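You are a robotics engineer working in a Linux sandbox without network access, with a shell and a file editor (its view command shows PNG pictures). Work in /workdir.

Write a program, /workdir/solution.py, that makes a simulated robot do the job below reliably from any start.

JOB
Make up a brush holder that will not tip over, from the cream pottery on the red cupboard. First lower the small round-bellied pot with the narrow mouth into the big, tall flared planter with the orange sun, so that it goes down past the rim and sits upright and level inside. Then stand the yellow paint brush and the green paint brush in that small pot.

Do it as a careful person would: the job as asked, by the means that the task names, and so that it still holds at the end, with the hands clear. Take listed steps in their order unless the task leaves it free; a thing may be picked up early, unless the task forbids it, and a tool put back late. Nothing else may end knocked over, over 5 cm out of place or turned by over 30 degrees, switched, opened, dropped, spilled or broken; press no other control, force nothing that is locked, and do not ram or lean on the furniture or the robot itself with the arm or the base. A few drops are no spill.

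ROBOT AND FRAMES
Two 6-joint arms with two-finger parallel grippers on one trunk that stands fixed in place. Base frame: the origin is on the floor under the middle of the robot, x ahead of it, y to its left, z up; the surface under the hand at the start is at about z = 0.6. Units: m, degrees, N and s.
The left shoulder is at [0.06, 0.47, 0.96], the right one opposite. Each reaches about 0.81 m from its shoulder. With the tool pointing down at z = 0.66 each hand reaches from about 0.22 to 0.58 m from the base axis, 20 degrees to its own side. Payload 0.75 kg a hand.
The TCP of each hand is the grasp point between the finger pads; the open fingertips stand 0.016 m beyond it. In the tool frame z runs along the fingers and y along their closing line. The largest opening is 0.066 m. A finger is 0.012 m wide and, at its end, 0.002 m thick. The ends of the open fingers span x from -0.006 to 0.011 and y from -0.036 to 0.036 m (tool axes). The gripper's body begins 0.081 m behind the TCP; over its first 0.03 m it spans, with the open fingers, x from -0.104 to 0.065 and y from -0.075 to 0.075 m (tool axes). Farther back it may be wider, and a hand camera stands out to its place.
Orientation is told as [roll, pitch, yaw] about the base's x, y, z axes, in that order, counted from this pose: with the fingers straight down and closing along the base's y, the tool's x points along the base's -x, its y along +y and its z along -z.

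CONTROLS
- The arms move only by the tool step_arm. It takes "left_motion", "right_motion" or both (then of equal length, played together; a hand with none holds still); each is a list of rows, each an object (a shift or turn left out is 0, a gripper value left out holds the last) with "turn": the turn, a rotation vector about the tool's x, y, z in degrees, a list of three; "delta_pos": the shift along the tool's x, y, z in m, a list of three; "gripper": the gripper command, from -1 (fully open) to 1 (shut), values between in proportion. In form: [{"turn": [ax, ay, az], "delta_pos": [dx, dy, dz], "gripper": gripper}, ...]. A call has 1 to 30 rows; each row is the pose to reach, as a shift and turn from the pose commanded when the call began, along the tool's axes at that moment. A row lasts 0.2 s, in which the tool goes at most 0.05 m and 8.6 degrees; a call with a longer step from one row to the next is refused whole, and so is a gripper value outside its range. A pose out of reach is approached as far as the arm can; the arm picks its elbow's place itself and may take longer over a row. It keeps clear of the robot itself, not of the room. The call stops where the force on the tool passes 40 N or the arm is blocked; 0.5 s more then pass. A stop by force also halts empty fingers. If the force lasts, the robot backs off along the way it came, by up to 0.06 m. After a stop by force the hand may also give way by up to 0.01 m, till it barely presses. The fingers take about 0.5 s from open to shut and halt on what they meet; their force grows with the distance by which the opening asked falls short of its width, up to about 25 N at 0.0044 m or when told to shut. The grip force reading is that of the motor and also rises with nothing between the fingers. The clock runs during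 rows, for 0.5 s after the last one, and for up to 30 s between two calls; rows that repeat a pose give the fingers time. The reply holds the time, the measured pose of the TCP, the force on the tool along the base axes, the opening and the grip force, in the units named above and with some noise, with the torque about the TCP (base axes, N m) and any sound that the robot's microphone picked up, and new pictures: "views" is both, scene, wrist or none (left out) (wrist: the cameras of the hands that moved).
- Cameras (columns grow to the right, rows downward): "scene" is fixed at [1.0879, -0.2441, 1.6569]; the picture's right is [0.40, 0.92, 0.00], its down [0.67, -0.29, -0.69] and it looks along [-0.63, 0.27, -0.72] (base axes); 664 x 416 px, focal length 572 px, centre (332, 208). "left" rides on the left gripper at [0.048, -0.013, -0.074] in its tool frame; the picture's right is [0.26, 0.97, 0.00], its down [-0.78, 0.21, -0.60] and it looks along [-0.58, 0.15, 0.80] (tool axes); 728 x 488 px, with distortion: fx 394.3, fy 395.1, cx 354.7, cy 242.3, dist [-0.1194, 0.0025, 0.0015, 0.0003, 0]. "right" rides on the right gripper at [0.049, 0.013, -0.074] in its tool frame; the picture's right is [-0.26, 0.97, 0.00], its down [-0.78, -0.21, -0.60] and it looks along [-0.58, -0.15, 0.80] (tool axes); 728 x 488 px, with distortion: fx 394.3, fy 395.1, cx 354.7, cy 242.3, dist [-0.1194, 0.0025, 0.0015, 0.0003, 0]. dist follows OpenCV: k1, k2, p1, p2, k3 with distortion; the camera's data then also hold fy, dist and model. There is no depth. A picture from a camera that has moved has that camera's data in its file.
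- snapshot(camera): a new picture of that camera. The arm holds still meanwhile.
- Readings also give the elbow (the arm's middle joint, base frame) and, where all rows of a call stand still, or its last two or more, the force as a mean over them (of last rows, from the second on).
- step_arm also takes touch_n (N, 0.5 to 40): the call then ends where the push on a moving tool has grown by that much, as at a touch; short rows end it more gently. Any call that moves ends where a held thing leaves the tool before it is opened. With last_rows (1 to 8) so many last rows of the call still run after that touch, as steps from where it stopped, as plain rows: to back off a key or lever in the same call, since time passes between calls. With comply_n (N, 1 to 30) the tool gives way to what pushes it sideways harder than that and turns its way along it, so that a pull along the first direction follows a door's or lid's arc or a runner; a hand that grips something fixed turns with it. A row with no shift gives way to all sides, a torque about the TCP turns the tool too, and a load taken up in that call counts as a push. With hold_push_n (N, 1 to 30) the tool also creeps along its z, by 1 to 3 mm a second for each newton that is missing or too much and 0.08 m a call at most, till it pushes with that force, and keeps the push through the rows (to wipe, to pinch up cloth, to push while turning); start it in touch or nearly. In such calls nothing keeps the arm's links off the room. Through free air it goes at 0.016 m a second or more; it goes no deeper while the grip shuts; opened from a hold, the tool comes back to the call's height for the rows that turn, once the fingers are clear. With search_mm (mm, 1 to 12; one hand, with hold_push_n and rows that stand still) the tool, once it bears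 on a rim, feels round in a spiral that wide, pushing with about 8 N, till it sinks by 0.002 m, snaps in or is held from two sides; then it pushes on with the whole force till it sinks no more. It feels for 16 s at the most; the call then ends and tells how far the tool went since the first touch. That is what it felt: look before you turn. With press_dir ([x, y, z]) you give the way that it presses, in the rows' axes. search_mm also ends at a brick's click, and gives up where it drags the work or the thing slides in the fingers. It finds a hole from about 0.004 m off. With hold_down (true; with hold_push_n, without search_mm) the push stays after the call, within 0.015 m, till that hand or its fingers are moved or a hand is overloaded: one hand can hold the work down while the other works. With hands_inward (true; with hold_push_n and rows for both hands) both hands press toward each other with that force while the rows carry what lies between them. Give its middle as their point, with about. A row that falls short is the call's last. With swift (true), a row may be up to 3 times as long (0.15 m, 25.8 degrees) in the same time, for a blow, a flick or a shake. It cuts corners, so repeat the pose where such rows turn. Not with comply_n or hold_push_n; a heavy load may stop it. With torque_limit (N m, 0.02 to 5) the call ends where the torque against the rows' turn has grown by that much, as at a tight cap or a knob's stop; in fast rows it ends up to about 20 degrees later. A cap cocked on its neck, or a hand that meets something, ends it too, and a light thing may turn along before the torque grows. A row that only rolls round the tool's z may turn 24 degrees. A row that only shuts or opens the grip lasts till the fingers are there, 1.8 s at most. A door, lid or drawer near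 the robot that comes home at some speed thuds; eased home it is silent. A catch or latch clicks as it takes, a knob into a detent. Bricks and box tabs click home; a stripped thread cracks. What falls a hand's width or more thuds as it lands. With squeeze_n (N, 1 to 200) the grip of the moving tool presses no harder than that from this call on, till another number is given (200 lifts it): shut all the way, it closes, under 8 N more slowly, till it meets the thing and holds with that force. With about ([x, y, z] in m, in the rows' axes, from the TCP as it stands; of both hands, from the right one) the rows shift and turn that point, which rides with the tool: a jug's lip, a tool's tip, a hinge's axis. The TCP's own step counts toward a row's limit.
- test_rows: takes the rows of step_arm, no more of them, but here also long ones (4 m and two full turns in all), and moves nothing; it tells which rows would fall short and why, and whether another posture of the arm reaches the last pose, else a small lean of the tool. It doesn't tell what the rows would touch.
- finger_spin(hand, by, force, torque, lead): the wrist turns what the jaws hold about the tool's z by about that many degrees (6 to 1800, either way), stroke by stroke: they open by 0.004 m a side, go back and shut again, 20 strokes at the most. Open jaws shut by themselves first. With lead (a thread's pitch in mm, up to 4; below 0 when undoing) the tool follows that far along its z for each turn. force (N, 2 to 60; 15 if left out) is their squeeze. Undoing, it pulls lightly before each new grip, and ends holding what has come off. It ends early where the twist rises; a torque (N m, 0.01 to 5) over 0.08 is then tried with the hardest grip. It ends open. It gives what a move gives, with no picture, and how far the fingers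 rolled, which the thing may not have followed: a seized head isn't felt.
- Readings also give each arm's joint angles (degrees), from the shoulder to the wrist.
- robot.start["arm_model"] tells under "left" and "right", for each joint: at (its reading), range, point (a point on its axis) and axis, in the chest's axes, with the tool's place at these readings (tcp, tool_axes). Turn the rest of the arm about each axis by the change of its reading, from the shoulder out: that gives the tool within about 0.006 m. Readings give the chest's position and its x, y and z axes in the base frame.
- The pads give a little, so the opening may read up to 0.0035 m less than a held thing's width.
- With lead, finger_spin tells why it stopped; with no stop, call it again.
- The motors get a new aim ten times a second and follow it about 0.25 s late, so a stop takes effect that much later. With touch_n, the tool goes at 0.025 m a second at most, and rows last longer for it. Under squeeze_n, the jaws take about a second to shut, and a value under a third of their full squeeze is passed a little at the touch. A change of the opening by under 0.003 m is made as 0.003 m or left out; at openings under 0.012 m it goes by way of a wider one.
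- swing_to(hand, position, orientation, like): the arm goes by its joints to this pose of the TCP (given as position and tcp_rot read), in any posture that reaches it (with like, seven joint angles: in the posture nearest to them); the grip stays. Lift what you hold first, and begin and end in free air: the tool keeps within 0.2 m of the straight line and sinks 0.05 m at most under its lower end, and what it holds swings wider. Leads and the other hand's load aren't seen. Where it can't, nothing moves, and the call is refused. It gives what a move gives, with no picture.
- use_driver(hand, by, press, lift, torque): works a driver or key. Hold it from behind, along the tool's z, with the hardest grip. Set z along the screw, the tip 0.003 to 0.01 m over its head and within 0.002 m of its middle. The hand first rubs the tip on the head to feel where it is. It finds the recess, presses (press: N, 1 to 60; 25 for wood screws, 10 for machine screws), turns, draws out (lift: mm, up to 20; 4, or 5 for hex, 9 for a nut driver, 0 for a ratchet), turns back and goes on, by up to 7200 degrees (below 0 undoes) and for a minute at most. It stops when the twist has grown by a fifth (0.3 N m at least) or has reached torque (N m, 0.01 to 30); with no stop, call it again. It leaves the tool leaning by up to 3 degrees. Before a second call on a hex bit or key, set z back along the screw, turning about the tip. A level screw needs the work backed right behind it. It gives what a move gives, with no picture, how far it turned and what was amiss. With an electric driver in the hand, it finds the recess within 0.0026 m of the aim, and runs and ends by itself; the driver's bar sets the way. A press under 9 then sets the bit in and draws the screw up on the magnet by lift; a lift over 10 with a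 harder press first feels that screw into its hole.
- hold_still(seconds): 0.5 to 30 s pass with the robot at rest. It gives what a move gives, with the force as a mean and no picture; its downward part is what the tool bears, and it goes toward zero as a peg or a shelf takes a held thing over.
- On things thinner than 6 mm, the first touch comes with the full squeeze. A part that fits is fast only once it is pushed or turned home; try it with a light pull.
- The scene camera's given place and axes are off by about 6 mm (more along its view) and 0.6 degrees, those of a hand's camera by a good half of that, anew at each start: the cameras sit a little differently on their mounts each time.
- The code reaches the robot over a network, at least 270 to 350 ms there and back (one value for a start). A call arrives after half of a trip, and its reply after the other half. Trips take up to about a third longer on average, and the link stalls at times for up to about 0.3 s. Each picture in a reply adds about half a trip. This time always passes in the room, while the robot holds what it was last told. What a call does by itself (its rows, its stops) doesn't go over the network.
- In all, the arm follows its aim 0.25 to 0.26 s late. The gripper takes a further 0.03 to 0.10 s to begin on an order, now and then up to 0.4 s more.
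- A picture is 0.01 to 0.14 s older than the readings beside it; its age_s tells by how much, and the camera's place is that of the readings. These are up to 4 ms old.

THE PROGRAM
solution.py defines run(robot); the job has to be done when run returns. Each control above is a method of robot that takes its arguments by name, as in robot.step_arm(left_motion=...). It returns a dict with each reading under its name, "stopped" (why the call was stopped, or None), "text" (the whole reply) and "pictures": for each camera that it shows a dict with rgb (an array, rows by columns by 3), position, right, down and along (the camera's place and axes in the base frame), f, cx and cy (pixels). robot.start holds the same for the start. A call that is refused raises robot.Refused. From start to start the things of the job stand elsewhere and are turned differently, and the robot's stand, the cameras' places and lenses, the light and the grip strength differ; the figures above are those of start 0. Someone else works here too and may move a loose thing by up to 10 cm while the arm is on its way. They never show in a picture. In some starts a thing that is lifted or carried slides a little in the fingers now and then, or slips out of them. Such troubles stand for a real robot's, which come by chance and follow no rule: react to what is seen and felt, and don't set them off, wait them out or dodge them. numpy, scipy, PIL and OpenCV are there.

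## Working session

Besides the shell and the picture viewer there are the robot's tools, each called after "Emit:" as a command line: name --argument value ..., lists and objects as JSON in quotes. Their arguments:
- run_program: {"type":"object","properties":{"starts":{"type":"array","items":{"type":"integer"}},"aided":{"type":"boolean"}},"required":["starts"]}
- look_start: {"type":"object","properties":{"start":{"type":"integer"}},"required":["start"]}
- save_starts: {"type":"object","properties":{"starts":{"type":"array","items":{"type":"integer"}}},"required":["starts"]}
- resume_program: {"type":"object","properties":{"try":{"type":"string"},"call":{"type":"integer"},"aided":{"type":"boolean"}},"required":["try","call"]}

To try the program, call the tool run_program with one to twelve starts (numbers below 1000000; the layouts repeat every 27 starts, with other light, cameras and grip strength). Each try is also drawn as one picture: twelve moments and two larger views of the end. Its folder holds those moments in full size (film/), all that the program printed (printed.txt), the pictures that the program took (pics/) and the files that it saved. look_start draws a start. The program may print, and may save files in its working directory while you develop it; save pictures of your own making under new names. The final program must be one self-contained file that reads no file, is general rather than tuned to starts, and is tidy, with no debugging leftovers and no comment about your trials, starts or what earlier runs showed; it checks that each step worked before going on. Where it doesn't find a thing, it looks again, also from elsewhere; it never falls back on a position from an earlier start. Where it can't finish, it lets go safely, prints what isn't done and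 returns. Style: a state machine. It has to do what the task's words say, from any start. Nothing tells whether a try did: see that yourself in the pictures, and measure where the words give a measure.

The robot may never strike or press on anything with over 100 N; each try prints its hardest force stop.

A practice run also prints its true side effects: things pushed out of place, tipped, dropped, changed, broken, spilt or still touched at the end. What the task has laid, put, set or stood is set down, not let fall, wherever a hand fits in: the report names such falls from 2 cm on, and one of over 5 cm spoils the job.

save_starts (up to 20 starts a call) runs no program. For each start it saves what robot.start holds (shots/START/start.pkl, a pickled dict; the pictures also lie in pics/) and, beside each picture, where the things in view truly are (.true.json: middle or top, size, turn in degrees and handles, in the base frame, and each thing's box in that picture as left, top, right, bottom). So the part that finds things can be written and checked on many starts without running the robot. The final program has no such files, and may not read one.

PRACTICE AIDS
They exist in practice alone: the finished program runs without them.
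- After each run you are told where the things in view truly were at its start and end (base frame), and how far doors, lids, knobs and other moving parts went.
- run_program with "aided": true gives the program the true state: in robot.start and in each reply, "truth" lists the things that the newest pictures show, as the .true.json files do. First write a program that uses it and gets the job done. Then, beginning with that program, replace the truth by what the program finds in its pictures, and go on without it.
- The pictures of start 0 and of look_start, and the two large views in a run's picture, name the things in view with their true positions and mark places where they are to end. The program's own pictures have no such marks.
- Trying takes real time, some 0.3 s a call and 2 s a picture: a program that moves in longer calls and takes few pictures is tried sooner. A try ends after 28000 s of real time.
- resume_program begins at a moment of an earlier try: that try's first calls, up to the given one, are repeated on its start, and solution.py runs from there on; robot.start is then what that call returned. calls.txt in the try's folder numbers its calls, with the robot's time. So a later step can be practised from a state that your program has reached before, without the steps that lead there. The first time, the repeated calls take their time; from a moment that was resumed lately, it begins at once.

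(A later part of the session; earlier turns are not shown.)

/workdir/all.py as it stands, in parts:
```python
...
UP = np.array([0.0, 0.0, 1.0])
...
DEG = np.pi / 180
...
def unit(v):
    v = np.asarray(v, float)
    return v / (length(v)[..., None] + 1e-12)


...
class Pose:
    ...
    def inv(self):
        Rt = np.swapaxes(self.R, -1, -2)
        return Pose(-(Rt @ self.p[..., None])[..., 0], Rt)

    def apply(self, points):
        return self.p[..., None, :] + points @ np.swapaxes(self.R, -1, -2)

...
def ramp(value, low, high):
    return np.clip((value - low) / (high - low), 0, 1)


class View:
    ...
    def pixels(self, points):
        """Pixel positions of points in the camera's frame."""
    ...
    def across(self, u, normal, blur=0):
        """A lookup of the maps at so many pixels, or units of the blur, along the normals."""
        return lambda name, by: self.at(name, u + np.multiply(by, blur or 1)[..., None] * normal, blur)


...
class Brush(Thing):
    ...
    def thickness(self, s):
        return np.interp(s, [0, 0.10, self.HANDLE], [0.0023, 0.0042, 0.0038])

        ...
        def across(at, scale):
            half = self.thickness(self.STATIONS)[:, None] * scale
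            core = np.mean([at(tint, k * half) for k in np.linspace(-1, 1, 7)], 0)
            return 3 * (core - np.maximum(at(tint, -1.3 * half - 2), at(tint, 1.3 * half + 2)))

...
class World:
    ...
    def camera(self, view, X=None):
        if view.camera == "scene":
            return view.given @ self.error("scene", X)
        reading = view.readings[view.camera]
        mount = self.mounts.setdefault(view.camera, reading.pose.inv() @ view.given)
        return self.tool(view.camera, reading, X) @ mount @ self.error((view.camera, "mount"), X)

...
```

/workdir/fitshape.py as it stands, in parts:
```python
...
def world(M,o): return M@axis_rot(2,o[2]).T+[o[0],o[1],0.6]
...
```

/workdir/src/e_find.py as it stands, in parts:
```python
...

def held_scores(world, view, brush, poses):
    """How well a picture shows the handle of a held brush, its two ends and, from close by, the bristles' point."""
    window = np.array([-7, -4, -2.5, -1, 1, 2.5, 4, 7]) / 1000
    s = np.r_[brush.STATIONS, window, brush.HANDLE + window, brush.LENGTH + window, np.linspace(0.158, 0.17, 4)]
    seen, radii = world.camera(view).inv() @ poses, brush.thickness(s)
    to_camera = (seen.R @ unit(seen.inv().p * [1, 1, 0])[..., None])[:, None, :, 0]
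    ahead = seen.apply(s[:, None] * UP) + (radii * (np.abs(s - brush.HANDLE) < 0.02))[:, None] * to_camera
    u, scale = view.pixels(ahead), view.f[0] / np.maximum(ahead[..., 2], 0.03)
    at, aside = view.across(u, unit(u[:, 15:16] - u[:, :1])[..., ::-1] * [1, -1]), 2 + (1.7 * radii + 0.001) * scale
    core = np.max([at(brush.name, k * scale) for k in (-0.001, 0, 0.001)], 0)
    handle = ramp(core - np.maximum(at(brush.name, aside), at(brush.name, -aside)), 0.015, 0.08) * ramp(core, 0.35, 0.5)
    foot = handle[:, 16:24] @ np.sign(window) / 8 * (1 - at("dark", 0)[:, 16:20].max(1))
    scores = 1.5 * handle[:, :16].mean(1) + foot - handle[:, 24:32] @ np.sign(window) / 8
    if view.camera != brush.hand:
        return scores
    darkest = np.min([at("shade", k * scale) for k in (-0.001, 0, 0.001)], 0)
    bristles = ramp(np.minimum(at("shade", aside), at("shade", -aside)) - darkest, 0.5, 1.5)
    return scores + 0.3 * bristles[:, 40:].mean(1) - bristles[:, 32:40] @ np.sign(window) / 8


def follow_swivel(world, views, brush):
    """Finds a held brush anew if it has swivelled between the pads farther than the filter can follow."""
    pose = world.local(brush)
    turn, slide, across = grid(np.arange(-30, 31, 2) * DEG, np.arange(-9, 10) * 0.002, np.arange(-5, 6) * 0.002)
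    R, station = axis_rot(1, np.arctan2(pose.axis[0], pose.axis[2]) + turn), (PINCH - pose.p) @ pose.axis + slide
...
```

```bash
cd /workdir && cat src/e_find.py && cat sb.sh build.sh && cat src/z_dev.py
```

```text
# ---------------------------------------------------------------- finding things

def edge_scores(view, camera, angle, offsets, blur):
    """How well a picture shows the red ending at the top's two long edges, for each distance of the back one."""
    normal, along = heading(angle), np.arange(-0.8, 0.8, 0.01)[:, None] * heading(angle + np.pi / 2)
    behind = np.maximum(camera.p @ normal - offsets + 0.005, 0)       # from behind, the shelf hides the edge
    ends = offsets - behind * (SHELF_Z[1] - TOP) / (camera.p[2] - SHELF_Z[1]) - 0.005 * (behind > 0)

    def edge(distances, outward):
        ahead = camera.inv().apply(distances[:, None, None] * normal + along + TOP * UP)
        u, beyond = view.pixels(ahead), view.pixels(ahead + 0.05 * outward @ camera.R)
        sideways = unit(np.gradient(u, axis=1))[..., ::-1] * [1, -1]
        at = view.across(u, sideways * np.sign(((beyond - u) * sideways).sum(-1, keepdims=True)), blur)
        fall = ramp(at("glow", -1.3) - at("glow", 1.3), 0.08, 0.5) * at("red", -2.5) * (1 - 0.6 * at("dark", 2.5))
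        shown = view.shows(u, 8) & (ahead[..., 2] > 0.05)
        return (fall * shown).sum(1), (ramp(view.at("glow", beyond), 0.55, 0.8) * shown).sum(1)

    back, more_red = edge(ends, normal)
    return back - 0.5 * more_red + 0.6 * edge(offsets - TOP_DEPTH, -normal)[0]


def find_back(world, view):
    """Keeps two sight lines to where the top ends at the back, if no picture has shown that better."""
    camera = world.camera(view)
    angles, offsets = np.arange(-70, 70.1, 1) * DEG, np.arange(0.35, 0.8, 0.004)
    for blur in (2, 0):
        scores = np.array([edge_scores(view, camera, angle, offsets, blur) for angle in angles])
        i, j = np.unravel_index(scores.argmax(), scores.shape)
        angle, offset = angles[i], offsets[j]
        angles, offsets = angle + np.arange(-2, 2.1, 0.2) * DEG, offset + np.arange(-0.02, 0.021, 0.001)
    if scores.max() > (world.back_seen[0] if world.back_seen else 20):
        normal, along = heading(angle), np.outer([-0.3, 0.3], heading(angle + np.pi / 2))
        shelf = (offset - 0.005) * normal + SHELF_Z[1] * UP
        middle = shelf if (camera.p - shelf) @ normal > 0 else offset * normal + TOP * UP
        world.back_seen = scores.max(), view, camera.inv().apply(middle + along)


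def back_edge(camera, sights):
    """Normal and distance of the top's back edge; a camera behind it sees the red end at the shelf."""
    rays = sights @ camera.R.T
    a, b = camera.p + rays * (TOP - camera.p[2]) / rays[:, 2:]
    normal = unit(np.cross(b - a, UP))
    behind = max((camera.p - a) @ normal, 0)
    return normal, a @ normal + behind * (SHELF_Z[1] - TOP) / (camera.p[2] - TOP) + 0.005 * (behind > 0)


def vessel_scores(view, seen, vessel):
    """How well the vessel's silhouette fits the picture in each of these poses in the camera's frame."""
    ways = heading(np.arange(32) * np.pi / 16)[:, :2]
    ahead = seen.apply(vessel.rings[:11:2, ::2].reshape(-1, 3))
    u = view.pixels(ahead)
    centre = u.mean(1, keepdims=True)
    support = ((u - centre) @ ways.T).max(1)
    radius = (support[:, None] / np.maximum(ways @ ways.T, 1e-3)).min(2)[..., None]
    slack = 1.2 + 0.003 * view.f[0] / np.maximum(ahead[:, :, 2:].mean(1, keepdims=True), 0.03)
    inner, outer, middle = (centre + r * ways for r in (radius - slack, radius + slack, radius / 2))
    cream, beyond = view.at("cream", inner), view.at("red", outer)
    warm_in, warm_out = view.at("paint", inner, 1), view.at("paint", outer, 1, outside=1)
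    paler = ramp(warm_in - 1.5 * warm_out, 0, 0.05) * (1 - view.at("dark", outer))
    score = cream * np.maximum(beyond, 0.6 * paler) - 0.3 * cream * view.at("cream", outer) * (1 - paler)
    score = (score - 1.5 * view.at("red", inner) - view.at("red", middle)).mean(1)
    blue = view.at("blue", middle).mean(1)
    return score + (ramp(blue, 0.05, 0.25) - 0.8 if vessel.name == "cup" else -2 * blue)


def attitudes(tipped_too):
    """Poses of a vessel that rests on the top close to the origin."""
    offsets = np.arange(-4, 5, 2) / 1000
    x, y, angle, lean = grid(offsets, offsets, [0], [0])
    if tipped_too:
        more = grid(2 * offsets, 2 * offsets, np.arange(0, 360, 30) * DEG, [REST_TILTS[1]])
        x, y, angle, lean = np.hstack([[x, y, angle, lean], more])
    return fallen(np.c_[x, y], angle, lean)


def find_vessels(world, view, wanted):
    """Poses for those of the wanted vessels that the picture shows standing on the top."""
    camera = world.camera(view)
    into, spots = camera.inv(), top_points(0.006).reshape(-1, 3)
    spots = spots[world.inset(spots) > 0.01]
    spots = spots[into.apply(spots)[:, 2] > 0.1]
    options = []
    for vessel in wanted:
        nearby = attitudes(vessel.name == "pot" and world.upset)
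        u = view.pixels(into.apply(spots[:, None] + vessel.rings[5, ::6] * [0.8, 0.8, 1]))
        likely = spots[(vessel.colour(view, u).mean(1) > 0.35) & (view.at("red", u).mean(1) < 0.2)]
        scores = vessel_scores(view, into @ Pose(likely, np.eye(3)), vessel) if len(likely) else np.zeros(0)
        while len(scores) and scores.max() > 0.1:
            spot = likely[scores.argmax()]
            poses = nearby.shifted(spot * [1, 1, 0])
            fine = vessel_scores(view, into @ poses, vessel)
            options.append((fine.max(), vessel, spot, poses[fine.argmax()]))
            scores[length(likely - spot) < 0.04] = 0
    taken = [(v, world.middle(v)) for v in world.vessels() if v not in wanted]
    found = {}
    for score, vessel, spot, pose in sorted(options, key=lambda option: -option[0]):
        clear = all(length((spot - p)[:2]) > 0.7 * (vessel.radius + other.radius) for other, p in taken)
        if score > 0.42 and vessel not in found and clear:
            found[vessel] = pose
            taken.append((vessel, spot))
    return found


def mistaken_vessels(world, view):
    """The empty vessels that the picture shows elsewhere, or in whose place it shows another."""
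    free = [t for t in world.things.values() if isinstance(t, Vessel) and t.on_top and not world.contents(t)]
    found = find_vessels(world, view, free).items()
    return [vessel for vessel in free if vessel.known and any(
        (other is vessel) != (length((pose.p - world.middle(vessel))[:2]) < 0.05) for other, pose in found)]


def pot_scores(world, view, poses, blur):
    """How well a picture shows the pot's silhouette and mouth in each of these poses; `blur` is in metres."""
    pot, camera = world.things["pot"], world.camera(view)
    seen, ways = camera.inv() @ poses, heading(np.arange(24) * np.pi / 12)[:, :2]
    if seen.p[:, 2].min() < 0.06:
        return np.zeros(poses.shape)
    blur = max(round(blur * view.f[0] / seen.p[:, 2].mean()), 1)
    u = view.pixels(seen.apply(pot.rings[[0, 2, 4, 6, 8, 10], ::2].reshape(-1, 3)))
    at = view.across(np.take_along_axis(u, (u @ ways.T).argmax(1)[..., None], 1), ways, blur)
    silhouette = at("cream", -1.5) * (at("red", 1.5) - 0.2 * at("cream", 1.5)) - at("red", -1.5)
    u = view.pixels(seen.apply(pot.rings[-1, ::2]))
    at = view.across(u, ring_normals(u), blur)
    lip = np.minimum(rough_lip(at, None), 0.6) - 0.2 * at("cream", -1.5)
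    return silhouette.mean(1) + ramp(pot.facing(seen), 0.1, 0.3) * lip.mean(1)


def find_attitude(world, views, spot):
    """The pose of the pot on the top near this spot, upright or on its side, that fits the pictures best."""
    random, found = world.random, []
    for lean in REST_TILTS:
        spread = np.r_[0.012, 0.012, 2.0 * (lean > 0)]
        guesses = np.r_[spot[:2], 0] + spread * random.standard_normal((600 if lean else 200, 3))
        for blur, shrink in ((0.003, 0.3), (0.002, 0.15), (0.0012, 0.08)):
            poses = fallen(guesses[:, :2], guesses[:, 2], lean)
            scores = sum(pot_scores(world, view, poses, blur) for view in views)
            guesses = np.repeat(guesses[np.argsort(-scores)[:12]], 25, 0)
            guesses += shrink * spread * [1, 1, 0.4] * random.standard_normal(guesses.shape)
        found.append((scores.max() - 0.03 * len(views) * (lean > 0), poses[scores.argmax()]))
    return max(found, key=lambda pair: pair[0])


def find_nested(world, view):
    """The pose of the pot if the picture shows its mouth inside the planter, or None."""
    pot, planter, camera = world.things["pot"], world.things["planter"], world.camera(view)
    into, random, middle = camera.inv(), world.random, 0.042
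    centre = world.where(planter).p + (FLOOR + middle) * UP
    if not view.shows(view.pixels(into.apply(centre[None] + 0.04 * UP)), 20)[0] or into.apply(centre[None])[0, 2] < 0.1:
        return None
    scale = view.f[0] / length(centre - camera.p)
    spread = np.r_[0.004, 0.004, 0.002, 0.3, 0.3, 0]
    guesses = random.standard_normal((3000, 6)) * spread * random.uniform(0.1, 1.5, (3000, 1))
    for blur in np.round(np.maximum(scale * np.array([0.002, 0.0015, 0.001]), 1)):
        poses = Pose(centre + guesses[:, :3], rot(guesses[:, 3:])) @ Pose(-middle * UP, np.eye(3))
        ring = poses.apply(pot.rings[-1, ::2])
        u = view.pixels(into.apply(ring))
        score = rough_lip(view.across(u, unit(u - u.mean(1, keepdims=True)), blur), None)
        order = np.argsort(-score.sum(1))[:60]
        plain = ~world.hidden(ring[order].reshape(-1, 3), camera.p, view, but=pot).reshape(len(order), -1)
        score = (np.minimum(score[order], 0.6) * plain).mean(1) - 0.1 * length(guesses[order, 3:])
        best = poses[order[score.argmax()]]
        guesses = np.repeat(guesses[order[np.argsort(-score)[:10]]], 80, 0)
        guesses += random.standard_normal(guesses.shape) * spread * np.r_[[0.25] * 3, [0.12] * 3]
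    return best if score.max() > 0.36 else None


def find_lying(world, view, brush):
    """The pose of a brush that the picture shows lying on the top, or None."""
    camera = world.camera(view)
    into, points = camera.inv(), top_points(0.002, TOP + Brush.RADIUS)
    ahead = into.apply(points)
    u = view.pixels(ahead)
    paint = view.at("paint", u).astype("f4")
    ridge = cv2.morphologyEx(paint, cv2.MORPH_TOPHAT, np.ones((11, 11), "u1"))
    ground = cv2.blur(view.at("ground", u).astype("f4"), (13, 13))
    mask = (ridge > 0.2) & (paint > 0.3) & (ground > 0.2) & (ahead[..., 2] > 0.03) & (world.inset(points) > -0.03)
    count, labels = cv2.connectedComponents(cv2.dilate(mask.astype("u1"), np.ones((3, 3), "u1")))
    s = np.arange(-0.02, 0.2, 0.004)
    handle, head = (s > 0.002) & (s < Brush.HANDLE - 0.002), (s > Brush.HANDLE + 0.002) & (s < Brush.LENGTH - 0.008)
    outside = (s < -0.002) | (s > Brush.LENGTH + 0.002)
    best = 14, None
    for label in range(1, count):
        member = mask & (labels == label)
        part = points[member]
        if len(part) < 12 or (np.mean(view.at("green", u[member]) > 0.25) > 0.1) != (brush.name == "green"):
            continue
        scale = view.f[0] / ahead[member][:, 2].mean()
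        if np.percentile(view.at("vivid", u[member]), 80) < min(0.25 + 0.0003 * scale, 0.55):
            continue
        centre = part.mean(0)
        line = np.linalg.svd(part - centre, full_matrices=False)[2][0]
        for way in (line, -line):
            starts = centre - np.arange(0, Brush.HANDLE, 0.002)[:, None] * way
            trace = starts[:, None] + s[:, None] * way
            on, left, right = (view.pixels(into.apply(trace + k * np.cross(UP, way))) for k in (0, 0.012, -0.012))
            plain = ~world.hidden(trace.reshape(-1, 3), camera.p, view).reshape(trace.shape[:2]) & view.shows(on)
            colour = ramp(view.at("paint", on) - np.maximum(view.at("paint", left), view.at("paint", right)), 0.1, 0.3)
            red = view.at("red", on) * (1 - colour)
            flanked = np.minimum(view.at("red", left), view.at("red", right))
            score = handle * (colour - red) + head * (0.6 * flanked * (1 - red) - 0.3 * red - 1.5 * colour) \
                + outside * (0.3 * red - colour)
            score = (score * plain).sum(1)
            if score.max() > best[0]:
                best = score.max(), lying(starts[score.argmax()] + way * Brush.LENGTH / 2, bearing(way))
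    return best[1]


def brush_scores(world, view, brush, poses, hidden_too=False):
    """How well the picture shows a brush's handle and bristles, and no more of them, in each of these poses."""
    s = np.r_[np.linspace(6, 124, 20), -20, -12, -5, 135, 142, 149, 160, 166, 172, 186, 193] / 1000
    handle_weights, bristle_weights = np.repeat([1, -1, -2, 0], [20, 3, 3, 5]), np.repeat([0, 1.5, -2], [26, 3, 2])
    points = poses.apply(s[:, None] * UP)
    ahead = view.fitted.inv().apply(points)
    u = view.pixels(ahead)
    at = view.across(u, unit(u[:, 19:20] - u[:, :1])[..., ::-1] * [1, -1])
    core, aside = at(brush.name, 0), 2 + 1.7 * brush.thickness(s) * view.f[0] / np.maximum(ahead[..., 2], 0.03)
    handle = ramp(core - np.maximum(at(brush.name, aside), at(brush.name, -aside)), 0.015, 0.08) * ramp(core, 0.35, 0.5)
    bristles = ramp(np.minimum(at("shade", aside), at("shade", -aside)) - at("shade", 0), 0.5, 1.5)
    if not hidden_too:
        handle[:, :20] *= ~world.hidden(points[:, :20].reshape(-1, 3), view.fitted.p, view, margin=0).reshape(-1, 20)
    spread_out = np.minimum(length(u[:, 19] - u[:, 0]) / (5 * aside[:, :20].mean(1)), 1)
    return spread_out * (handle @ handle_weights + bristles @ bristle_weights) / 22


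def standing_poses(world):
    """Poses of a brush with its foot in the pot and leaning on its rim."""
    pot = world.things["pot"]
    x, y, toward = grid(*[np.arange(-0.032, 0.033, 0.004)] * 2, np.arange(0, 360, 4) * DEG)
    foot = np.c_[x, y, FLOOR + 0.001 + np.maximum(np.hypot(x, y) - 0.026, 0)]
    axis = unit((pot.mouth - Brush.RADIUS) * heading(toward) + pot.height * UP - foot)
    return (world.where(pot) @ pointing(foot, axis))[np.hypot(x, y) < 0.034]


def stray_poses(world, views, brush, vessel):
    """Likely poses of a brush anywhere about a vessel, from the places in which the pictures agree on its colour."""
    random, side, votes = world.random, np.arange(-0.15, 0.15, 0.003), 0
    points = world.where(vessel).p + np.stack(grid(side, side, np.arange(0.003, 0.19, 0.003)), -1)
    for view in views:
        size = 9 if view.camera == "scene" else 27
        ridge = cv2.morphologyEx(view.maps[brush.name], cv2.MORPH_TOPHAT, np.ones((size, size), "u1"))
        u = view.pixels(view.fitted.inv().apply(points))
        votes += ramp(sample(ridge, u), 0.08, 0.25) * ramp(view.at(brush.name, u), 0.35, 0.55)
    a, b = points[random.choice(np.argsort(-votes)[:400], (2, 4000))]
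    axis = unit(a - b + 1e-6)
    middle = a + axis * random.uniform(-0.06, 0.06, (len(a), 1))
    for spread in (1, 0.6, 0.3, 0.15):
        poses = pointing(middle - axis * Brush.HANDLE / 2, axis)
        best = np.repeat(np.argsort(-sum(brush_scores(world, view, brush, poses, True) for view in views))[:20], 50)
        shift, slide, turn = spread * random.standard_normal((3, len(best), 3))
< truncated lines 252-292 >
...58, 0.17, 4)]
    seen, radii = world.camera(view).inv() @ poses, brush.thickness(s)
    to_camera = (seen.R @ unit(seen.inv().p * [1, 1, 0])[..., None])[:, None, :, 0]
    ahead = seen.apply(s[:, None] * UP) + (radii * (np.abs(s - brush.HANDLE) < 0.02))[:, None] * to_camera
    u, scale = view.pixels(ahead), view.f[0] / np.maximum(ahead[..., 2], 0.03)
    at, aside = view.across(u, unit(u[:, 15:16] - u[:, :1])[..., ::-1] * [1, -1]), 2 + (1.7 * radii + 0.001) * scale
    core = np.max([at(brush.name, k * scale) for k in (-0.001, 0, 0.001)], 0)
    handle = ramp(core - np.maximum(at(brush.name, aside), at(brush.name, -aside)), 0.015, 0.08) * ramp(core, 0.35, 0.5)
    foot = handle[:, 16:24] @ np.sign(window) / 8 * (1 - at("dark", 0)[:, 16:20].max(1))
    scores = 1.5 * handle[:, :16].mean(1) + foot - handle[:, 24:32] @ np.sign(window) / 8
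    if view.camera != brush.hand:
        return scores
    darkest = np.min([at("shade", k * scale) for k in (-0.001, 0, 0.001)], 0)
    bristles = ramp(np.minimum(at("shade", aside), at("shade", -aside)) - darkest, 0.5, 1.5)
    return scores + 0.3 * bristles[:, 40:].mean(1) - bristles[:, 32:40] @ np.sign(window) / 8


def follow_swivel(world, views, brush):
    """Finds a held brush anew if it has swivelled between the pads farther than the filter can follow."""
    pose = world.local(brush)
    turn, slide, across = grid(np.arange(-30, 31, 2) * DEG, np.arange(-9, 10) * 0.002, np.arange(-5, 6) * 0.002)
    R, station = axis_rot(1, np.arctan2(pose.axis[0], pose.axis[2]) + turn), (PINCH - pose.p) @ pose.axis + slide
    poses = Pose(PINCH + across[:, None] * R[..., 0] - station[:, None] * R[..., 2], R)
    scores = sum(held_scores(world, view, brush, world.tool(brush.hand) @ poses) for view in views)
    scores -= 0.1 * (turn / (15 * DEG)) ** 2 + 0.04 * (slide / 0.01) ** 2 + 0.04 * (across / 0.006) ** 2
    DEBUG.append((scores.max() - scores[np.abs(turn) < 5 * DEG].max(), turn[scores.argmax()] / DEG, scores.max()))
    if scores.max() > scores[np.abs(turn) < 5 * DEG].max() + 0.2:
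        world.put(brush, poses[scores.argmax()], [0.002, 0.0005, 0.002], np.array([1, 2, 1]) * DEG, brush.hand,
                  pivot=PINCH)


DEBUG = []


def is_misread(world, view, brush):
    """Whether a lying brush goes on beyond what is taken for its handle's end, or has paint for a ferrule."""
    points = np.array([(0, y, s) for y in (0, -0.01, 0.01) for s in np.linspace(-0.008, -0.022, 5)])
    u, ok, _ = world.visible(view, brush, points)
    red, left, right = view.at("red", u).reshape(3, -1)
    overshoot = np.mean(ok[:5] * (1 - red) * (1 - view.at("dark", u[:5])) * left * right)
    u, ok, _ = world.visible(view, brush, np.linspace(0.138, 0.15, 3)[:, None] * UP)
    return overshoot > 0.7 or np.mean(ok * brush.colour(view, u)) > 0.85


def has_gone(world, view, thing):
    """Whether the picture shows the bare top where the thing should be, or a brush the other way round."""
    colour, bare, _ = world.evidence(view, thing)
    return bare > 0.12 and bare > 0.2 * colour or isinstance(thing, Brush) and is_misread(world, view, thing)


def blot_out_arms(world, view):
    """Keeps the arms, which may mirror the red top, from being taken for bare top."""
    into = world.camera(view).inv()
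    for hand, reading in view.readings.items():
        centres, radii = arm_spheres(hand, reading.q + world.x[world.at[hand, "joints"]], reading.width + 0.018)
        ahead = into.apply(centres)
        drawn = (ahead[:, 2] > radii) & (np.arange(len(radii)) >= FINGER_SPHERES // 2)
        for u, size in zip(view.pixels(ahead[drawn]), 1.2 * view.f[0] * radii[drawn] / ahead[drawn, 2]):
            cv2.circle(view.maps["bare"], (round(u[0]), round(u[1])), round(size), 0, -1)


def observe(world, view):
    """Takes in a picture: refines what is known, drops what has gone and finds what is missing."""
    things, pot, planter = world.things.values(), world.things["pot"], world.things["planter"]
    if view.camera != "scene":
        fingers = world.fingers[view.camera]
        world.redraw(view.camera, 0.1)
        if view.readings[view.camera].width > 0.02:
            world.update(view, [fingers])
        fingers.blot_out(view, world.camera(view).inv() @ world.where(fingers, view))
    blot_out_arms(world, view)
    if world.back_seen is None:
        find_back(world, view)
    if world.back_seen:
        world.back = back_edge(world.camera(world.back_seen[1]), world.back_seen[2])
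    before, doubtful, fresh = (world.x.copy(), world.P.copy()), [], {}

    def fit():
        world.x, world.P = before[0].copy(), before[1].copy()
        for thing in doubtful:
            world.loosen(thing, [0.005, 0.005, 0])
        for thing, (pose, vessel) in fresh.items():
            world.forget(thing)
            if vessel:
                world.put_inside(thing, pose, vessel)
            else:
                world.put_on_top(thing, pose, 0.01)
        return world.update(view, [t for t in things if t.known])

    def adopt(poses, vessel=None):
        poses = {thing: (pose, vessel) for thing, pose in poses.items() if pose is not None}
        fresh.update(poses)
        return fit() if poses else matched

    matched = fit()
    gone = [t for t in things if t.known and t.on_top and has_gone(world, view, t)]
    if gone == [planter]:
        doubtful += gone + world.contents(planter)
        matched = fit()
        gone = [planter] if has_gone(world, view, planter) else []
    if planter in gone:
        world.lost_at = world.where(planter).p
    if gone:
        for thing in gone + [t for vessel in gone for t in world.contents(vessel)]:
            world.forget(thing)
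        matched = fit()
    if world.back is not None:
        matched = adopt(find_vessels(world, view, [t for t in things if isinstance(t, Vessel) and not t.known]))
        if planter.known and not pot.known:
            matched = adopt({pot: find_nested(world, view)}, planter)
        matched = adopt({t: find_lying(world, view, t) for t in things if isinstance(t, Brush) and not t.known})
    view.fitted, view.matched = world.camera(view), matched
    world.bare &= all(thing.known for thing in gone)
    ahead = view.fitted.inv().apply(CELLS)
    if view.camera == "scene" or view.matches() > 40:
        world.bare |= (view.at("bare", view.pixels(ahead), 2) > 0.95) & (ahead[..., 2] > 0.05)
#!/bin/sh
export OMP_NUM_THREADS=1 OPENBLAS_NUM_THREADS=1
R="013* 014* 023* 024* 047* 049* 054* $1"; set -f
(python3 t_swivel.py $R > s1.txt 2>&1; PERT=16 SLIDE=8 python3 t_swivel.py $R > s3.txt 2>&1) &
(sleep 2; PERT=-16 SLIDE=-8 python3 t_swivel.py $R > s2.txt 2>&1; BLIND=1 PERT=16 python3 t_swivel.py $R > s4.txt 2>&1); wait
for i in 1 2 3 4; do echo "s$i: $(grep -c '<<<' s$i.txt) bad; $(tail -1 s$i.txt)"; done
#!/bin/sh
# ./build.sh dev ['{"pot":3}'] | final
cd /workdir; if [ "$1" = final ]; then cat src/[a-y]_*.py > solution.py; else cat src/[a-z]_*.py > solution.py; [ -n "$2" ] && sed -i "s/^INJECT = {}   #INJ/INJECT = $2/" solution.py; fi; python3 -m py_compile solution.py && wc -l solution.py


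# ================= dev only
import pickle as _pk, time as _tm, traceback as _tb
np.set_printoptions(suppress=True, linewidth=200, precision=1)
_LOG, _N, _STATES = [], [0], []
_TR = open("trace.txt", "w")
def _t(*a):
    print(*a, file=_TR, flush=True)
class _Rec:
    def __init__(s, r): s.r = r; s.Refused = r.Refused; s.start = r.start; _LOG.append(("start", {}, r.start))
    def __getattr__(s, n):
        def f(**k):
            o = getattr(s.r, n)(**k); _LOG.append((n, k, o)); return o
        return f
def _overlay(world, view, rgb):
    im = (255 * (rgb[:, :, ::-1] / 255.) ** .75).astype('u1').copy()
    things = [t for t in world.things.values() if t.known]
    if view.camera != 'scene': things.append(world.fingers[view.camera])
    for thing, f, u, ok, scale, J in world.gather(view, things, world.x):
        for p, o in zip(u, ok):
            if o: cv2.circle(im, (int(round(p[0] * 8)), int(round(p[1] * 8))), 8 if len(u) > 2 else 20, (255, 255, 0) if thing.name in ('pot', 'yellow') else (255, 0, 255) if thing.name == 'green' else (0, 255, 0), -1 if len(u) > 2 else 1, cv2.LINE_AA, 3)
    return im
def _pose(w, t):
    if not t.known: return t.name[:3] + "?"
    P = w.where(t); c = P.p if is_pottery(t) else P.p + .09 * P.axis
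    s = t.name[:3] + ("*" if t.hand else "@" if t.inside else "") + str(np.round(1e3 * c).astype(int).tolist()).replace(" ", "")
    tilt = np.degrees(np.arccos(np.clip(P.axis[2], -1, 1)))
    return s + ("t%.0f" % tilt if is_pottery(t) and 30 > tilt > .5 else "t%.0fy%.0f" % (tilt, np.degrees(bearing(P.axis))) if tilt >= 30 else "" if is_pottery(t) else "t%.0fy%.0f" % (tilt, np.degrees(np.arctan2(P.axis[1], P.axis[0]))))
_vi = View.__init__
def _vinit(s, camera, picture, readings): _vi(s, camera, picture, readings); s.rgb = picture["rgb"]
View.__init__ = _vinit
_ob = observe
def observe(world, view, *a, **k):
    _STATES.append(dict(call=len(_LOG) - 1, camera=view.camera, x=world.x.copy(), P=world.P.astype("f8"), readings={h: (r.q, r.pose.p, r.pose.R, r.width, r.angles) for h, r in world.readings.items()}, mounts={h: (m.p, m.R) for h, m in world.mounts.items()}, back=world.back, bare=world.bare.copy(),
        things={n: (t.pose.p, t.pose.R, t.hand, t.inside and t.inside.name) for n, t in world.things.items() if t.known}))
    _ob(world, view, *a, **k); m = view.matched; n = _N[0]; _N[0] += 1
    im = _overlay(world, view, view.rgb); cv2.putText(im, f"{n} c{len(_LOG) - 1}", (5, 25), 0, .7, (0, 255, 255), 2)
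    cv2.imwrite(f"v{n:03d}.jpg", im)
    _t(f"  v{n} {view.camera[0]}", *[_pose(world, t) for t in world.things.values() if t.name not in ("bowl", "cup")], *[f"{k[:3]}{a}/{b}" for k, (a, b) in m.items() if k not in ("bowl", "cup")])
    return m
_lb = locate_brush
def locate_brush(world, views, brush, vessel):
    r = _lb(world, views, brush, vessel)
    _t("   locate", _pose(world, brush), brush.inside and brush.inside.name, r, np.array([100 * brush_scores(world, v, brush, world.where(brush)[None])[0] for v in views]).astype(int) if brush.known else "")
    return r
def _truth():
    o = next((o for _, _, o in _LOG[::-1] if o.get("pictures")), {})
    tr = o.get("truth") or []
    tr = tr.get("things", []) if isinstance(tr, dict) else tr
    out = []
    for t in tr:
        n = {"sun pinch pot": "pot", "sun planter": "pla", "paint brush": "br"}.get(t.get("name"))
        if n and "centre" in t: out.append(n + str(np.round(1e3 * np.array(t["centre"])).astype(int).tolist()).replace(" ", "") + "t%.0fy%.0f" % (t.get("tilt", 0), t.get("yaw", 0)))
    if out: _t("     TRUE", *sorted(set(out)))
_ti = Job.take_in
def _take_in(s, pictures):
    r = _ti(s, pictures); _truth(); return r
Job.take_in = _take_in
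INJECT = {}   #INJ
_RNG = []
_se = Arm.send
def _send(s, commands, width=None, **o):
    th = next((t for t in s.world.things.values() if t.hand == s.hand), None)
    if not _RNG: _RNG.append(np.random.default_rng(int(abs(s.world.readings["left"].q.sum()) * 1e6)))
    if th is None or _STATE[0] != "carry" or len(commands) < 9 or INJECT.get(th.name, 0) <= 0: return _se(s, commands, width, **o)
    INJECT[th.name] -= 1
    k = int(len(commands) * _RNG[0].uniform(*INJECT.get("range", (.1, .95))))
    if "z" in INJECT:
        z = (tool_at(s.hand, np.array(commands)) @ s.world.local(th)).p[:, 2]
        if z.max() < INJECT["z"]: INJECT[th.name] += 1; return _se(s, commands, width, **o)
        k = min(int(np.argmax(z > INJECT["z"])) + int(_RNG[0].integers(0, INJECT.get("late", 3))), len(commands) - 2)
    a = max(k - 24, 0)
    if a: _se(s, commands[:a], width, **o)
    batch = np.array(commands[a:k + 4])
    steps = tool_at(s.hand, s.command).inv() @ tool_at(s.hand, batch)
    rows = [{"delta_pos": p.tolist(), "turn": turn.tolist()} for p, turn in zip(steps.p, rotvec(steps.R) / DEG)]
    rows[k - a]["gripper"] = 0.5
    r = s.robot.step_arm(**{s.hand + "_motion": rows}); s.note(r); s.command = batch[-1]
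    if r["stopped"]: s.resync()
    P = s.world.where(th); _t("  INJECTED", th.name, k, "of", len(commands), 1e3 * (P.p + P.axis * th.height / 2), "t%.0f" % np.degrees(tilt(P)))
    _se(s, [s.command] * 2, 0)
    raise Setback("injected drop of " + th.name)
Arm.send = _send
_STATE = [None]
_fo = Arm.follow
def _follow(s, legs, *a, **k):
    try: _fo(s, legs, *a, **k)
    finally:
        g = tool_at(s.hand, np.array(legs[-1][-1])); o = _LOG[-1][2]
        _t(f"    c{len(_LOG) - 1} {s.hand[0]} legs{len(legs)} err", 1e3 * (s.tool.p - g.p), "%.1fdeg" % np.degrees(length(rotvec(s.tool.R @ g.R.T))), "q", np.round(np.degrees(s.world.readings[s.hand].q)).astype(int), "F", np.array(o.get(s.hand + "_contact_force", 0)), "w%.1f" % (1e3 * s.width), o.get("stopped") or "")
Arm.follow = _follow
def _wrap(name):
    f = getattr(Job, name)
    def g(s, *a, **k):
        _STATE[0] = name
        _t(name, "" if s.wanted is None else s.wanted.name, "t=%.0f" % next((o["clock"] for _, _, o in _LOG[::-1] if "clock" in o), 0), "w", *["%.1f" % (1e3 * x.width) for x in s.arms.values()])
        try: r = f(s, *a, **k)
        except Setback as e: _t("SETBACK", e); raise
        except Exception: _t("CRASH", _tb.format_exc()); print("CRASH", _tb.format_exc()[-400:]); raise
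        if name == "lift" and INJECT.get("move", 0) > 0 and s.plan.relay is None:
            INJECT["move"] -= 1; d = np.random.default_rng(len(_LOG)).uniform(.03, .09) * heading(len(_LOG) * 2.3); _t("  INJECTED move", 1e3 * d)
            for t in [s.planter] + s.world.contents(s.planter): t.pose = t.pose.shifted(d)
        if name == "inspect" and INJECT.get("stop") and s.is_done(s.pot): return s.report
        if name == "decide" and r == s.approach and s.plan.push: _t("  plan", s.plan.hand, "pot push lean%.0f" % np.degrees(np.arcsin(-s.grip_pose().axis @ heading(bearing(s.world.where(s.pot).axis)))), "cost%.1f" % s.plan.cost)
        elif name == "decide" and r == s.approach:
            p = s.plan; g = p.grip
            _t("  plan", p.hand, p.thing.name, "g%.0f" % np.degrees(np.arcsin(g.R[1, 2])) if is_pottery(p.thing) else "s%.0f p%.0f%s" % (1e3 * g.apply(np.array([[.003, 0, .013]]))[0, 2], np.degrees(np.arcsin(-g.R[2, 2])), "f" if g.R[2, 0] < 0 else ""), "spin%.0f" % np.degrees(p.spin), "cost%.1f" % p.cost, None if p.relay is None else 1e3 * p.relay.p)
        return r
    setattr(Job, name, g)
for _n in ("survey decide look_again search examine push approach grasp slide lift carry lower release inspect recover finish give_up").split():
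    if hasattr(Job, _n): _wrap(_n)
_run = run
def run(robot):
    try: _run(_Rec(robot))
    except Exception:
        _t(_tb.format_exc()); print(_tb.format_exc()[-600:])
    finally:
        for _, _, o in _LOG:
            for p in o.get("pictures", {}).values():
                p["rgb"] = cv2.imencode(".png", p["rgb"])[1] if p["rgb"].ndim == 3 else p["rgb"]
        _pk.dump(_LOG, open("log.pkl", "wb")); _pk.dump(_STATES, open("states.pkl", "wb"))
```

```bash
cd /workdir && cat t_swivel.py && cat x_h6.py | head -60 && head -50 s1.txt
```

```text
"""replays held-brush episodes look by look with follow_swivel; PERT/SLIDE falsify the estimate before the first hanging look"""
from t_held import *
OFF=os.environ.get('OFF')
def replay2(r,name,ns,out=None):
    L,S=load_run(r);w,_,_=state(r,ns[0]);t=w.things[name];rows=[];calls={};done=False
    for n in ns:calls.setdefault(S[n]['call'],[]).append(n)
    for call,group in calls.items():
        for h,(q,p,R,wd,a) in S[group[0]]['readings'].items():w.note_reading(h,Reading(q,Pose(p,R),wd,a))
        if group[0]!=ns[0]:w.allow_slide(t)
        V=[view_of(r,n,w) for n in group if not(BLIND and S[n]['camera']=='scene' and group[0]!=ns[0])];hang=w.where(t).p[2]>TOP+.082;DEBUG.clear()
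        if hang and not done:
            L0=w.local(t);R=axis_rot(1,PERT*DEG);w.x[w.at[name]]=0;t.pose=Pose(PINCH+R@(L0.p-PINCH+SLIDE*1e-3*L0.axis),R@L0.R);done=True
        if hang and not OFF:follow_swivel(w,[v for v,_ in V],t)
        for v,rgb in V:
            observe(w,v)
            if out is not None:out.append(overlay(w,v,rgb))
        P=w.where(t);T=true_brush(L[call][2],P);tool=w.tool(t.hand);pe=np.degrees(np.arctan2(-w.local(t).axis[2],abs(w.local(t).axis[0])))
        if T is None:pt=fe=np.nan
        else:la=tool.R.T@T[1];pt=np.degrees(np.arctan2(-la[2],abs(la[0])));fe=1e3*length((T[0]-.09*T[1]-P.p)[:2])
        rows.append((group[-1],pe,pt,fe,hang,*(DEBUG[0] if DEBUG else (0,0,0))))
    return rows
if __name__=='__main__':
    E=[];trig=0;pats=sys.argv[1:]
    for d in sorted(sum((glob.glob('runs/'+p) for p in pats),[])):
        r=d[5:]
        if not os.path.exists(d+'/states.pkl'):continue
        try:
            if len(load_run(r)[1][0]['x'])!=len(World().x):continue
        except Exception:continue
        for name,ns in episodes(r):
            try:rows=replay2(r,name,ns)
            except Exception as e:print(r,name,'ERR',repr(e)[:60]);continue
            up=[x for x in rows if x[4]]
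            if not up:continue
            E+=[(x[1]-x[2],x[3],x[5]) for x in up]
            bad=max(abs(x[1]-x[2]) for x in up)>6
            if bad or not PERT and max(x[5] for x in up)>.1:print(r,name[:3],' '.join('v%d:%.0f/%.0f(%.0f)'%x[:4]+('[%.2f %+.0f %.1f]'%x[5:] if x[4] else '') for x in rows),'<<<'*bool(bad),flush=True)
    E=np.array(E);n=len(E);trig=(E[:,2]>.2).sum();E=E[np.isfinite(E[:,0])]
    print(n,'looks, triggers',trig,*(('pitch err mean %.1f rms %.1f p90 %.1f max %.1f'%(E[:,0].mean(),np.sqrt((E[:,0]**2).mean()),np.percentile(abs(E[:,0]),90),abs(E[:,0]).max()),'foot err p50 %.1f p90 %.1f max %.1f'%tuple(np.percentile(E[:,1],[50,90,100]))) if len(E) else ()))
from x_h5 import *
O=pickle.load(open('/tmp/hp0.pkl','rb'))+pickle.load(open('/tmp/hp1.pkl','rb'));T=turn/DEG
def decide(sc,t0,s0,pen,thr):
    s=sc-pen[0]*((T-t0)/15)**2-pen[1]*((slide-s0)/.01)**2-pen[2]*(across/.006)**2
    g=s.max()-s[np.abs(T-t0)<5].max();return (T[s.argmax()] if g>thr else t0),g
def bench(W,Ws=None,pen=(.1,.04,.04),thr=.2,show=False):
    W=np.array(W);Ws=W if Ws is None else np.array(Ws);res={k:[] for k in('0','p','b','b0')};trig=[]
    for o in O:
        wr=o['sc'][False].astype('f4')@W;both=wr+(o['sc'][True].astype('f4')@Ws if True in o['sc'] else 0);d=o['tp']-o['ep']
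        t,g=decide(both,0,0,pen,thr)
        if t:trig.append('%s:%d %d%+d(%.2f)%s'%(o['run'][:3]+o['run'][9:],o['n'],o['ep'],t,g,'' if np.isnan(d) else 'T%+d'%d))
        if np.isnan(d):continue
        res['0'].append(t-d);res['b0'].append(decide(wr,0,0,pen,thr)[0]-d)
        if abs(d)<6:
            for t0,s0 in((16,.008),(-16,-.008),(16,-.008),(-16,.008)):res['p'].append(decide(both,t0,s0,pen,thr)[0]-d);res['b'].append(decide(wr,t0,s0,pen,thr)[0]-d)
    print(W,Ws if Ws is not W else '',pen,thr,'trig',len(trig),*['%s bad %.1f%%'%(k,100*np.mean(np.abs(v)>7)) for k,v in res.items()])
    if show:print('   ','; '.join(trig))
if __name__=='__main__':
    print(len(O));bench([1.5,0,0,.5,.5,.5,.3],show=True);bench([0,1.5,0,.5,.5,.5,.3]);bench([0,1.5,-1.5,.5,.5,.5,.3],show=True);bench([0,1.5,-1.5,.5,.5,.5,.3],[0,3,-3,.5,.5,0,0]);bench([0,1.5,-1.5,.5,1,1,.3],[0,3,-3,.5,.5,0,0]);bench([0,3,-3,1,1,1,.3],[0,3,-3,1,.5,0,0])
023_start53 gre v91:-2/4(7) v93:5/5(4)[0.36 +8 5.0] v95:5/7(3)[0.00 +0 5.4] v97:5/7(3)[0.00 -2 5.3] v99:5/8(7) 
024_start54 gre v76:28/26(4) v78:29/21(15)[0.00 +0 3.6] v80:28/23(11)[0.00 -2 3.7] v82:31/22(22)[0.00 -4 3.4] v84:31/34(16) v85:31/26(14) <<<
047_start614 gre v59:7/7(4) v61:18/16(5)[0.82 +12 4.3] v63:18/20(8)[0.00 +0 4.7] v65:18/19(9)[0.00 +2 4.3] v67:17/19(10) 
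049_start474 gre v52:25/25(11) v54:35/33(4)[0.16 +12 1.8] v56:35/33(5)[0.00 -4 1.9] v58:36/33(5)[0.00 +0 2.1] v60:37/33(9) 
054_start702 yel v37:26/26(5) v39:45/44(3)[0.79 +20 2.3] v41:45/44(5)[0.00 +0 2.5] 
114 looks, triggers 3 pitch err mean -0.5 rms 1.9 p90 2.6 max 9.2 foot err p50 6.2 p90 11.8 max 22.1
```

```bash
cd /workdir && cp -r src old/src_v11_debug && grep -n "STATIONS" src/*.py && cat x_h5.py | head -40 && cat ed.py && sed -n 1,20p src/c_things.py
```

```text
src/c_things.py:166:    STATIONS = np.linspace(0.008, 0.122, 16)
src/c_things.py:186:            half = self.thickness(self.STATIONS)[:, None] * scale
src/c_things.py:206:        line, tips = self.STATIONS[:, None] * UP, np.array([0, self.HANDLE])[:, None] * UP
src/c_things.py:211:        return np.r_[self.STATIONS, np.linspace(0.138, 0.162, 5)][:, None] * UP
src/e_find.py:292:    s = np.r_[brush.STATIONS, window, brush.HANDLE + window, brush.LENGTH + window, np.linspace(0.158, 0.17, 4)]
from x_held import *
turn,slide,across=grid(np.arange(-30,31,2)*DEG,np.arange(-9,10)*.002,np.arange(-5,6)*.002)
def parts(world,view,brush,poses):
    window=np.array([-7,-4,-2.5,-1,1,2.5,4,7])/1000;N=28
    s=np.r_[np.linspace(.002,.127,N),window,brush.HANDLE+window,brush.LENGTH+window,np.linspace(.158,.17,4)]
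    seen,radii=world.camera(view).inv()@poses,brush.thickness(s)
    to_camera=(seen.R@unit(seen.inv().p*[1,1,0])[...,None])[:,None,:,0]
    ahead=seen.apply(s[:,None]*UP)+(radii*(np.abs(s-brush.HANDLE)<.02))[:,None]*to_camera
    u,scale=view.pixels(ahead),view.f[0]/np.maximum(ahead[...,2],.03)
    at,aside=view.across(u,unit(u[:,N-1:N]-u[:,:1])[...,::-1]*[1,-1]),2+(1.7*radii+.001)*scale
    core=np.max([at(brush.name,k*scale) for k in(-.001,0,.001)],0)
    handle=ramp(core-np.maximum(at(brush.name,aside),at(brush.name,-aside)),.015,.08)*ramp(core,.35,.5)
    sg=np.sign(window)/4
    foot=handle[:,N:N+8]@sg*(1-at('dark',0)[:,N:N+4].max(1));neck=-handle[:,N+8:N+16]@sg
    step=length(np.gradient(u[:,:N],axis=1));step=step/step.sum(1).mean()
    darkest=np.min([at('shade',k*scale) for k in(-.001,0,.001)],0)
    bright=ramp(darkest,8.5,10)*(1-ramp(core,.3,.45))
    br=ramp(np.minimum(at('shade',aside),at('shade',-aside))-darkest,.5,1.5)*(view.camera==brush.hand)
    return np.stack([handle[:,:N].mean(1),(handle[:,:N]*step).sum(1),(bright[:,:N]*step).sum(1),foot,neck,-br[:,N+16:N+24]@sg,br[:,N+24:].mean(1)],1)
if __name__=='__main__':
    part=int(sys.argv[1]);out=[]
    for k in pickle.load(open(f'/tmp/hang{part}.pkl','rb')):
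        w=unpack(k['before']);t=w.things[k['name']];V=views_of(k,w);pose=w.local(t)
        R,st=axis_rot(1,np.arctan2(pose.axis[0],pose.axis[2])+turn),(PINCH-pose.p)@pose.axis+slide
        poses=Pose(PINCH+across[:,None]*R[...,0]-st[:,None]*R[...,2],R)
        out.append(dict(run=k['run'],n=k['n'],sc={v.camera[0]=='s':parts(w,v,t,w.tool(t.hand)@poses).astype('f2') for v in V},ep=pitch(pose.axis),tp=np.nan if k['true'] is None else pitch(true_local(k,w,t)[1])))
    pickle.dump(out,open(f'/tmp/hp{part}.pkl','wb'))
def sub(f,a,b):
    f='/workdir/src/'+f+'.py' if '/' not in f and not f.endswith('.py') else f
    s=open(f).read();assert s.count(a)==1,(f,s.count(a),a);open(f,'w').write(s.replace(a,b))


# ---------------------------------------------------------------- the things and how they look

TOP = 0.6                          # height of the cupboard's top
TOP_DEPTH = 0.40
SHELF_Z = (0.995, 1.021)           # the shelf begins above the top's back edge
WALL_GAP = 0.145                   # from the back edge to the wall
BEAM_FRONT, BEAM_Z, BEAM_SIDE = 0.183, (0.775, 0.833), 0.595
WALL, FLOOR = 0.005, 0.007         # thickness of the pottery
PINCH = np.array([0.003, 0, 0.013])    # where the fingertips hold a brush, in the tool frame
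POT_MIDDLE = 0.041                 # height of the pot's middle, however it lies
REST_TILTS = (0, 70 * DEG, 100 * DEG)

# A feature is a set of points on a thing, each with the direction in which the picture is searched.
# `bend` tells how they move with the thing's shape terms. `respond` scores positions shifted by so
# many pixels, and `rough` does the same in a blurred picture, in units of the blur.
Feature = namedtuple("Feature", "points bend normal respond rough")
```

```bash
cd /workdir && python3 - <<'EOF'
import re
s=open('src/e_find.py').read()
a=s.index('def held_scores');b=s.index('def follow_swivel')
new='''def held_scores(world, view, brush, poses):
    """How well a picture shows the handle of a held brush, its two ends and, from close by, the bristles' point."""
    window = np.array([-7, -4, -2.5, -1, 1, 2.5, 4, 7]) / 1000
    s = np.r_[np.linspace(0.002, 0.127, 28), window, brush.HANDLE + window, brush.LENGTH + window,
              np.linspace(0.158, 0.17, 4)]
    shaft, foot, neck, point, tuft = np.split(np.arange(len(s)), [28, 36, 44, 52])
    seen, radii, onset = world.camera(view).inv() @ poses, brush.thickness(s), np.sign(window) / len(window)
    to_camera = (seen.R @ unit(seen.inv().p * [1, 1, 0])[..., None])[:, None, :, 0]
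    ahead = seen.apply(s[:, None] * UP) + (radii * (np.abs(s - brush.HANDLE) < 0.02))[:, None] * to_camera
    u, scale = view.pixels(ahead), view.f[0] / np.maximum(ahead[..., 2], 0.03)
    at = view.across(u, unit(u[:, shaft[-1:]] - u[:, :1])[..., ::-1] * [1, -1])
    aside = 2 + (1.7 * radii + 0.001) * scale
    core = np.max([at(brush.name, k * scale) for k in (-0.001, 0, 0.001)], 0)
    handle = ramp(core - np.maximum(at(brush.name, aside), at(brush.name, -aside)), 0.015, 0.08) * ramp(core, 0.35, 0.5)
    in_plain_view = 1 - at("dark", 0)[:, foot[window < 0]].max(1)
    scores = 1.5 * handle[:, shaft].mean(1) + in_plain_view * (handle[:, foot] @ onset) - handle[:, neck] @ onset
    if view.camera != brush.hand:
        return scores
    darkest = np.min([at("shade", k * scale) for k in (-0.001, 0, 0.001)], 0)
    bristles = ramp(np.minimum(at("shade", aside), at("shade", -aside)) - darkest, 0.5, 1.5)
    return scores + 0.3 * bristles[:, tuft].mean(1) - bristles[:, point] @ onset


'''
s=s[:a]+new+s[b:]
s=s.replace('scores[np.abs(turn) < 5 * DEG].max() + 0.2:','scores[np.abs(turn) < 5 * DEG].max() + 0.26:')
open('src/e_find.py','w').write(s)
EOF
cat lib.py | head -20; ./build.sh dev; time ./sb.sh; cat s1.txt
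```

```text
"""dev helpers: load the sources as one module, truth, overlays"""
import glob,pickle,json,sys,time
import numpy as np,cv2
np.set_printoptions(suppress=True,linewidth=200,precision=3)
exec(compile(''.join(open(f).read() for f in sorted(glob.glob('/workdir/src/[a-y]_*.py'))),'/workdir/all.py','exec'))
open('/workdir/all.py','w').write(''.join(open(f).read() for f in sorted(glob.glob('/workdir/src/[a-y]_*.py'))))
from logm import grid as montage
NAMES={'pot':'sun pinch pot','planter':'sun planter','bowl':'sun bowl','cup':'doodled cup'}
def truth(s):
    out={};br=[]
    for s2 in [s]+list(range(s%27,208,27)):
      for c in('scene','left','right'):
        try: th=json.load(open(f'/workdir/shots/{s2}/pics/000_{c}.true.json'))['things']
        except FileNotFoundError: continue
        for t in th:
            for n,k in NAMES.items():
                if t['name']==k and n not in out: out[n]=np.array(t.get('centre',t.get('top')))
            if t['name']=='paint brush' and not any(length(np.array(t['centre'])-b[0])<.01 for b in br): br.append((np.array(t['centre']),np.radians(t['yaw'])))
            if t['name']=='key bunch':
                n=heading(np.radians(t['yaw']+70));out['back']=(n,n@np.array(t['centre'])+.283);out['keys']=np.array(t['centre'])
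2634 solution.py
s1: 1 bad; 114 looks, triggers 3 pitch err mean -0.5 rms 1.9 p90 2.6 max 9.2 foot err p50 6.2 p90 11.8 max 22.1
s2: 4 bad; 114 looks, triggers 53 pitch err mean -2.0 rms 3.4 p90 4.1 max 16.2 foot err p50 7.4 p90 14.4 max 40.0
s3: 3 bad; 114 looks, triggers 50 pitch err mean -0.2 rms 3.8 p90 3.6 max 22.7 foot err p50 7.3 p90 14.3 max 48.9
s4: 31 bad; 114 looks, triggers 34 pitch err mean 6.6 rms 9.8 p90 14.8 max 22.1 foot err p50 17.1 p90 38.0 max 49.7
023_start53 gre v91:-2/4(7) v93:5/5(4)[0.36 +8 5.0] v95:5/7(3)[0.00 +0 5.4] v97:5/7(3)[0.00 -2 5.3] v99:5/8(7) 
024_start54 gre v76:28/26(4) v78:29/21(15)[0.00 -4 3.5] v80:28/23(11)[0.00 -2 3.6] v82:31/22(22)[0.00 -4 3.3] v84:31/34(16) v85:31/26(14) <<<
047_start614 yel v44:25/26(5) v46:30/31(6)[0.12 +6 4.2] v48:30/31(6)[0.00 +2 4.4] v50:30/31(7) 
047_start614 gre v59:7/7(4) v61:18/16(5)[0.79 +12 4.3] v63:18/20(8)[0.00 +0 4.6] v65:18/19(9)[0.00 +0 4.3] v67:17/19(10) 
049_start474 gre v52:25/25(11) v54:35/33(4)[0.18 +12 1.8] v56:35/33(5)[0.00 -4 1.9] v58:36/33(5)[0.00 +0 2.1] v60:37/33(9) 
049_start610 yel v24:9/7(10) v26:6/7(5)[0.10 -6 4.4] v28:6/7(4)[0.00 -2 4.5] v30:6/7(6) 
054_start702 yel v37:26/26(5) v39:45/44(3)[0.89 +20 2.3] v41:45/44(5)[0.00 +0 2.5] 
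114 looks, triggers 3 pitch err mean -0.5 rms 1.9 p90 2.6 max 9.2 foot err p50 6.2 p90 11.8 max 22.1
real	3m45.061s
user	6m31.140s
sys	0m23.472s
```

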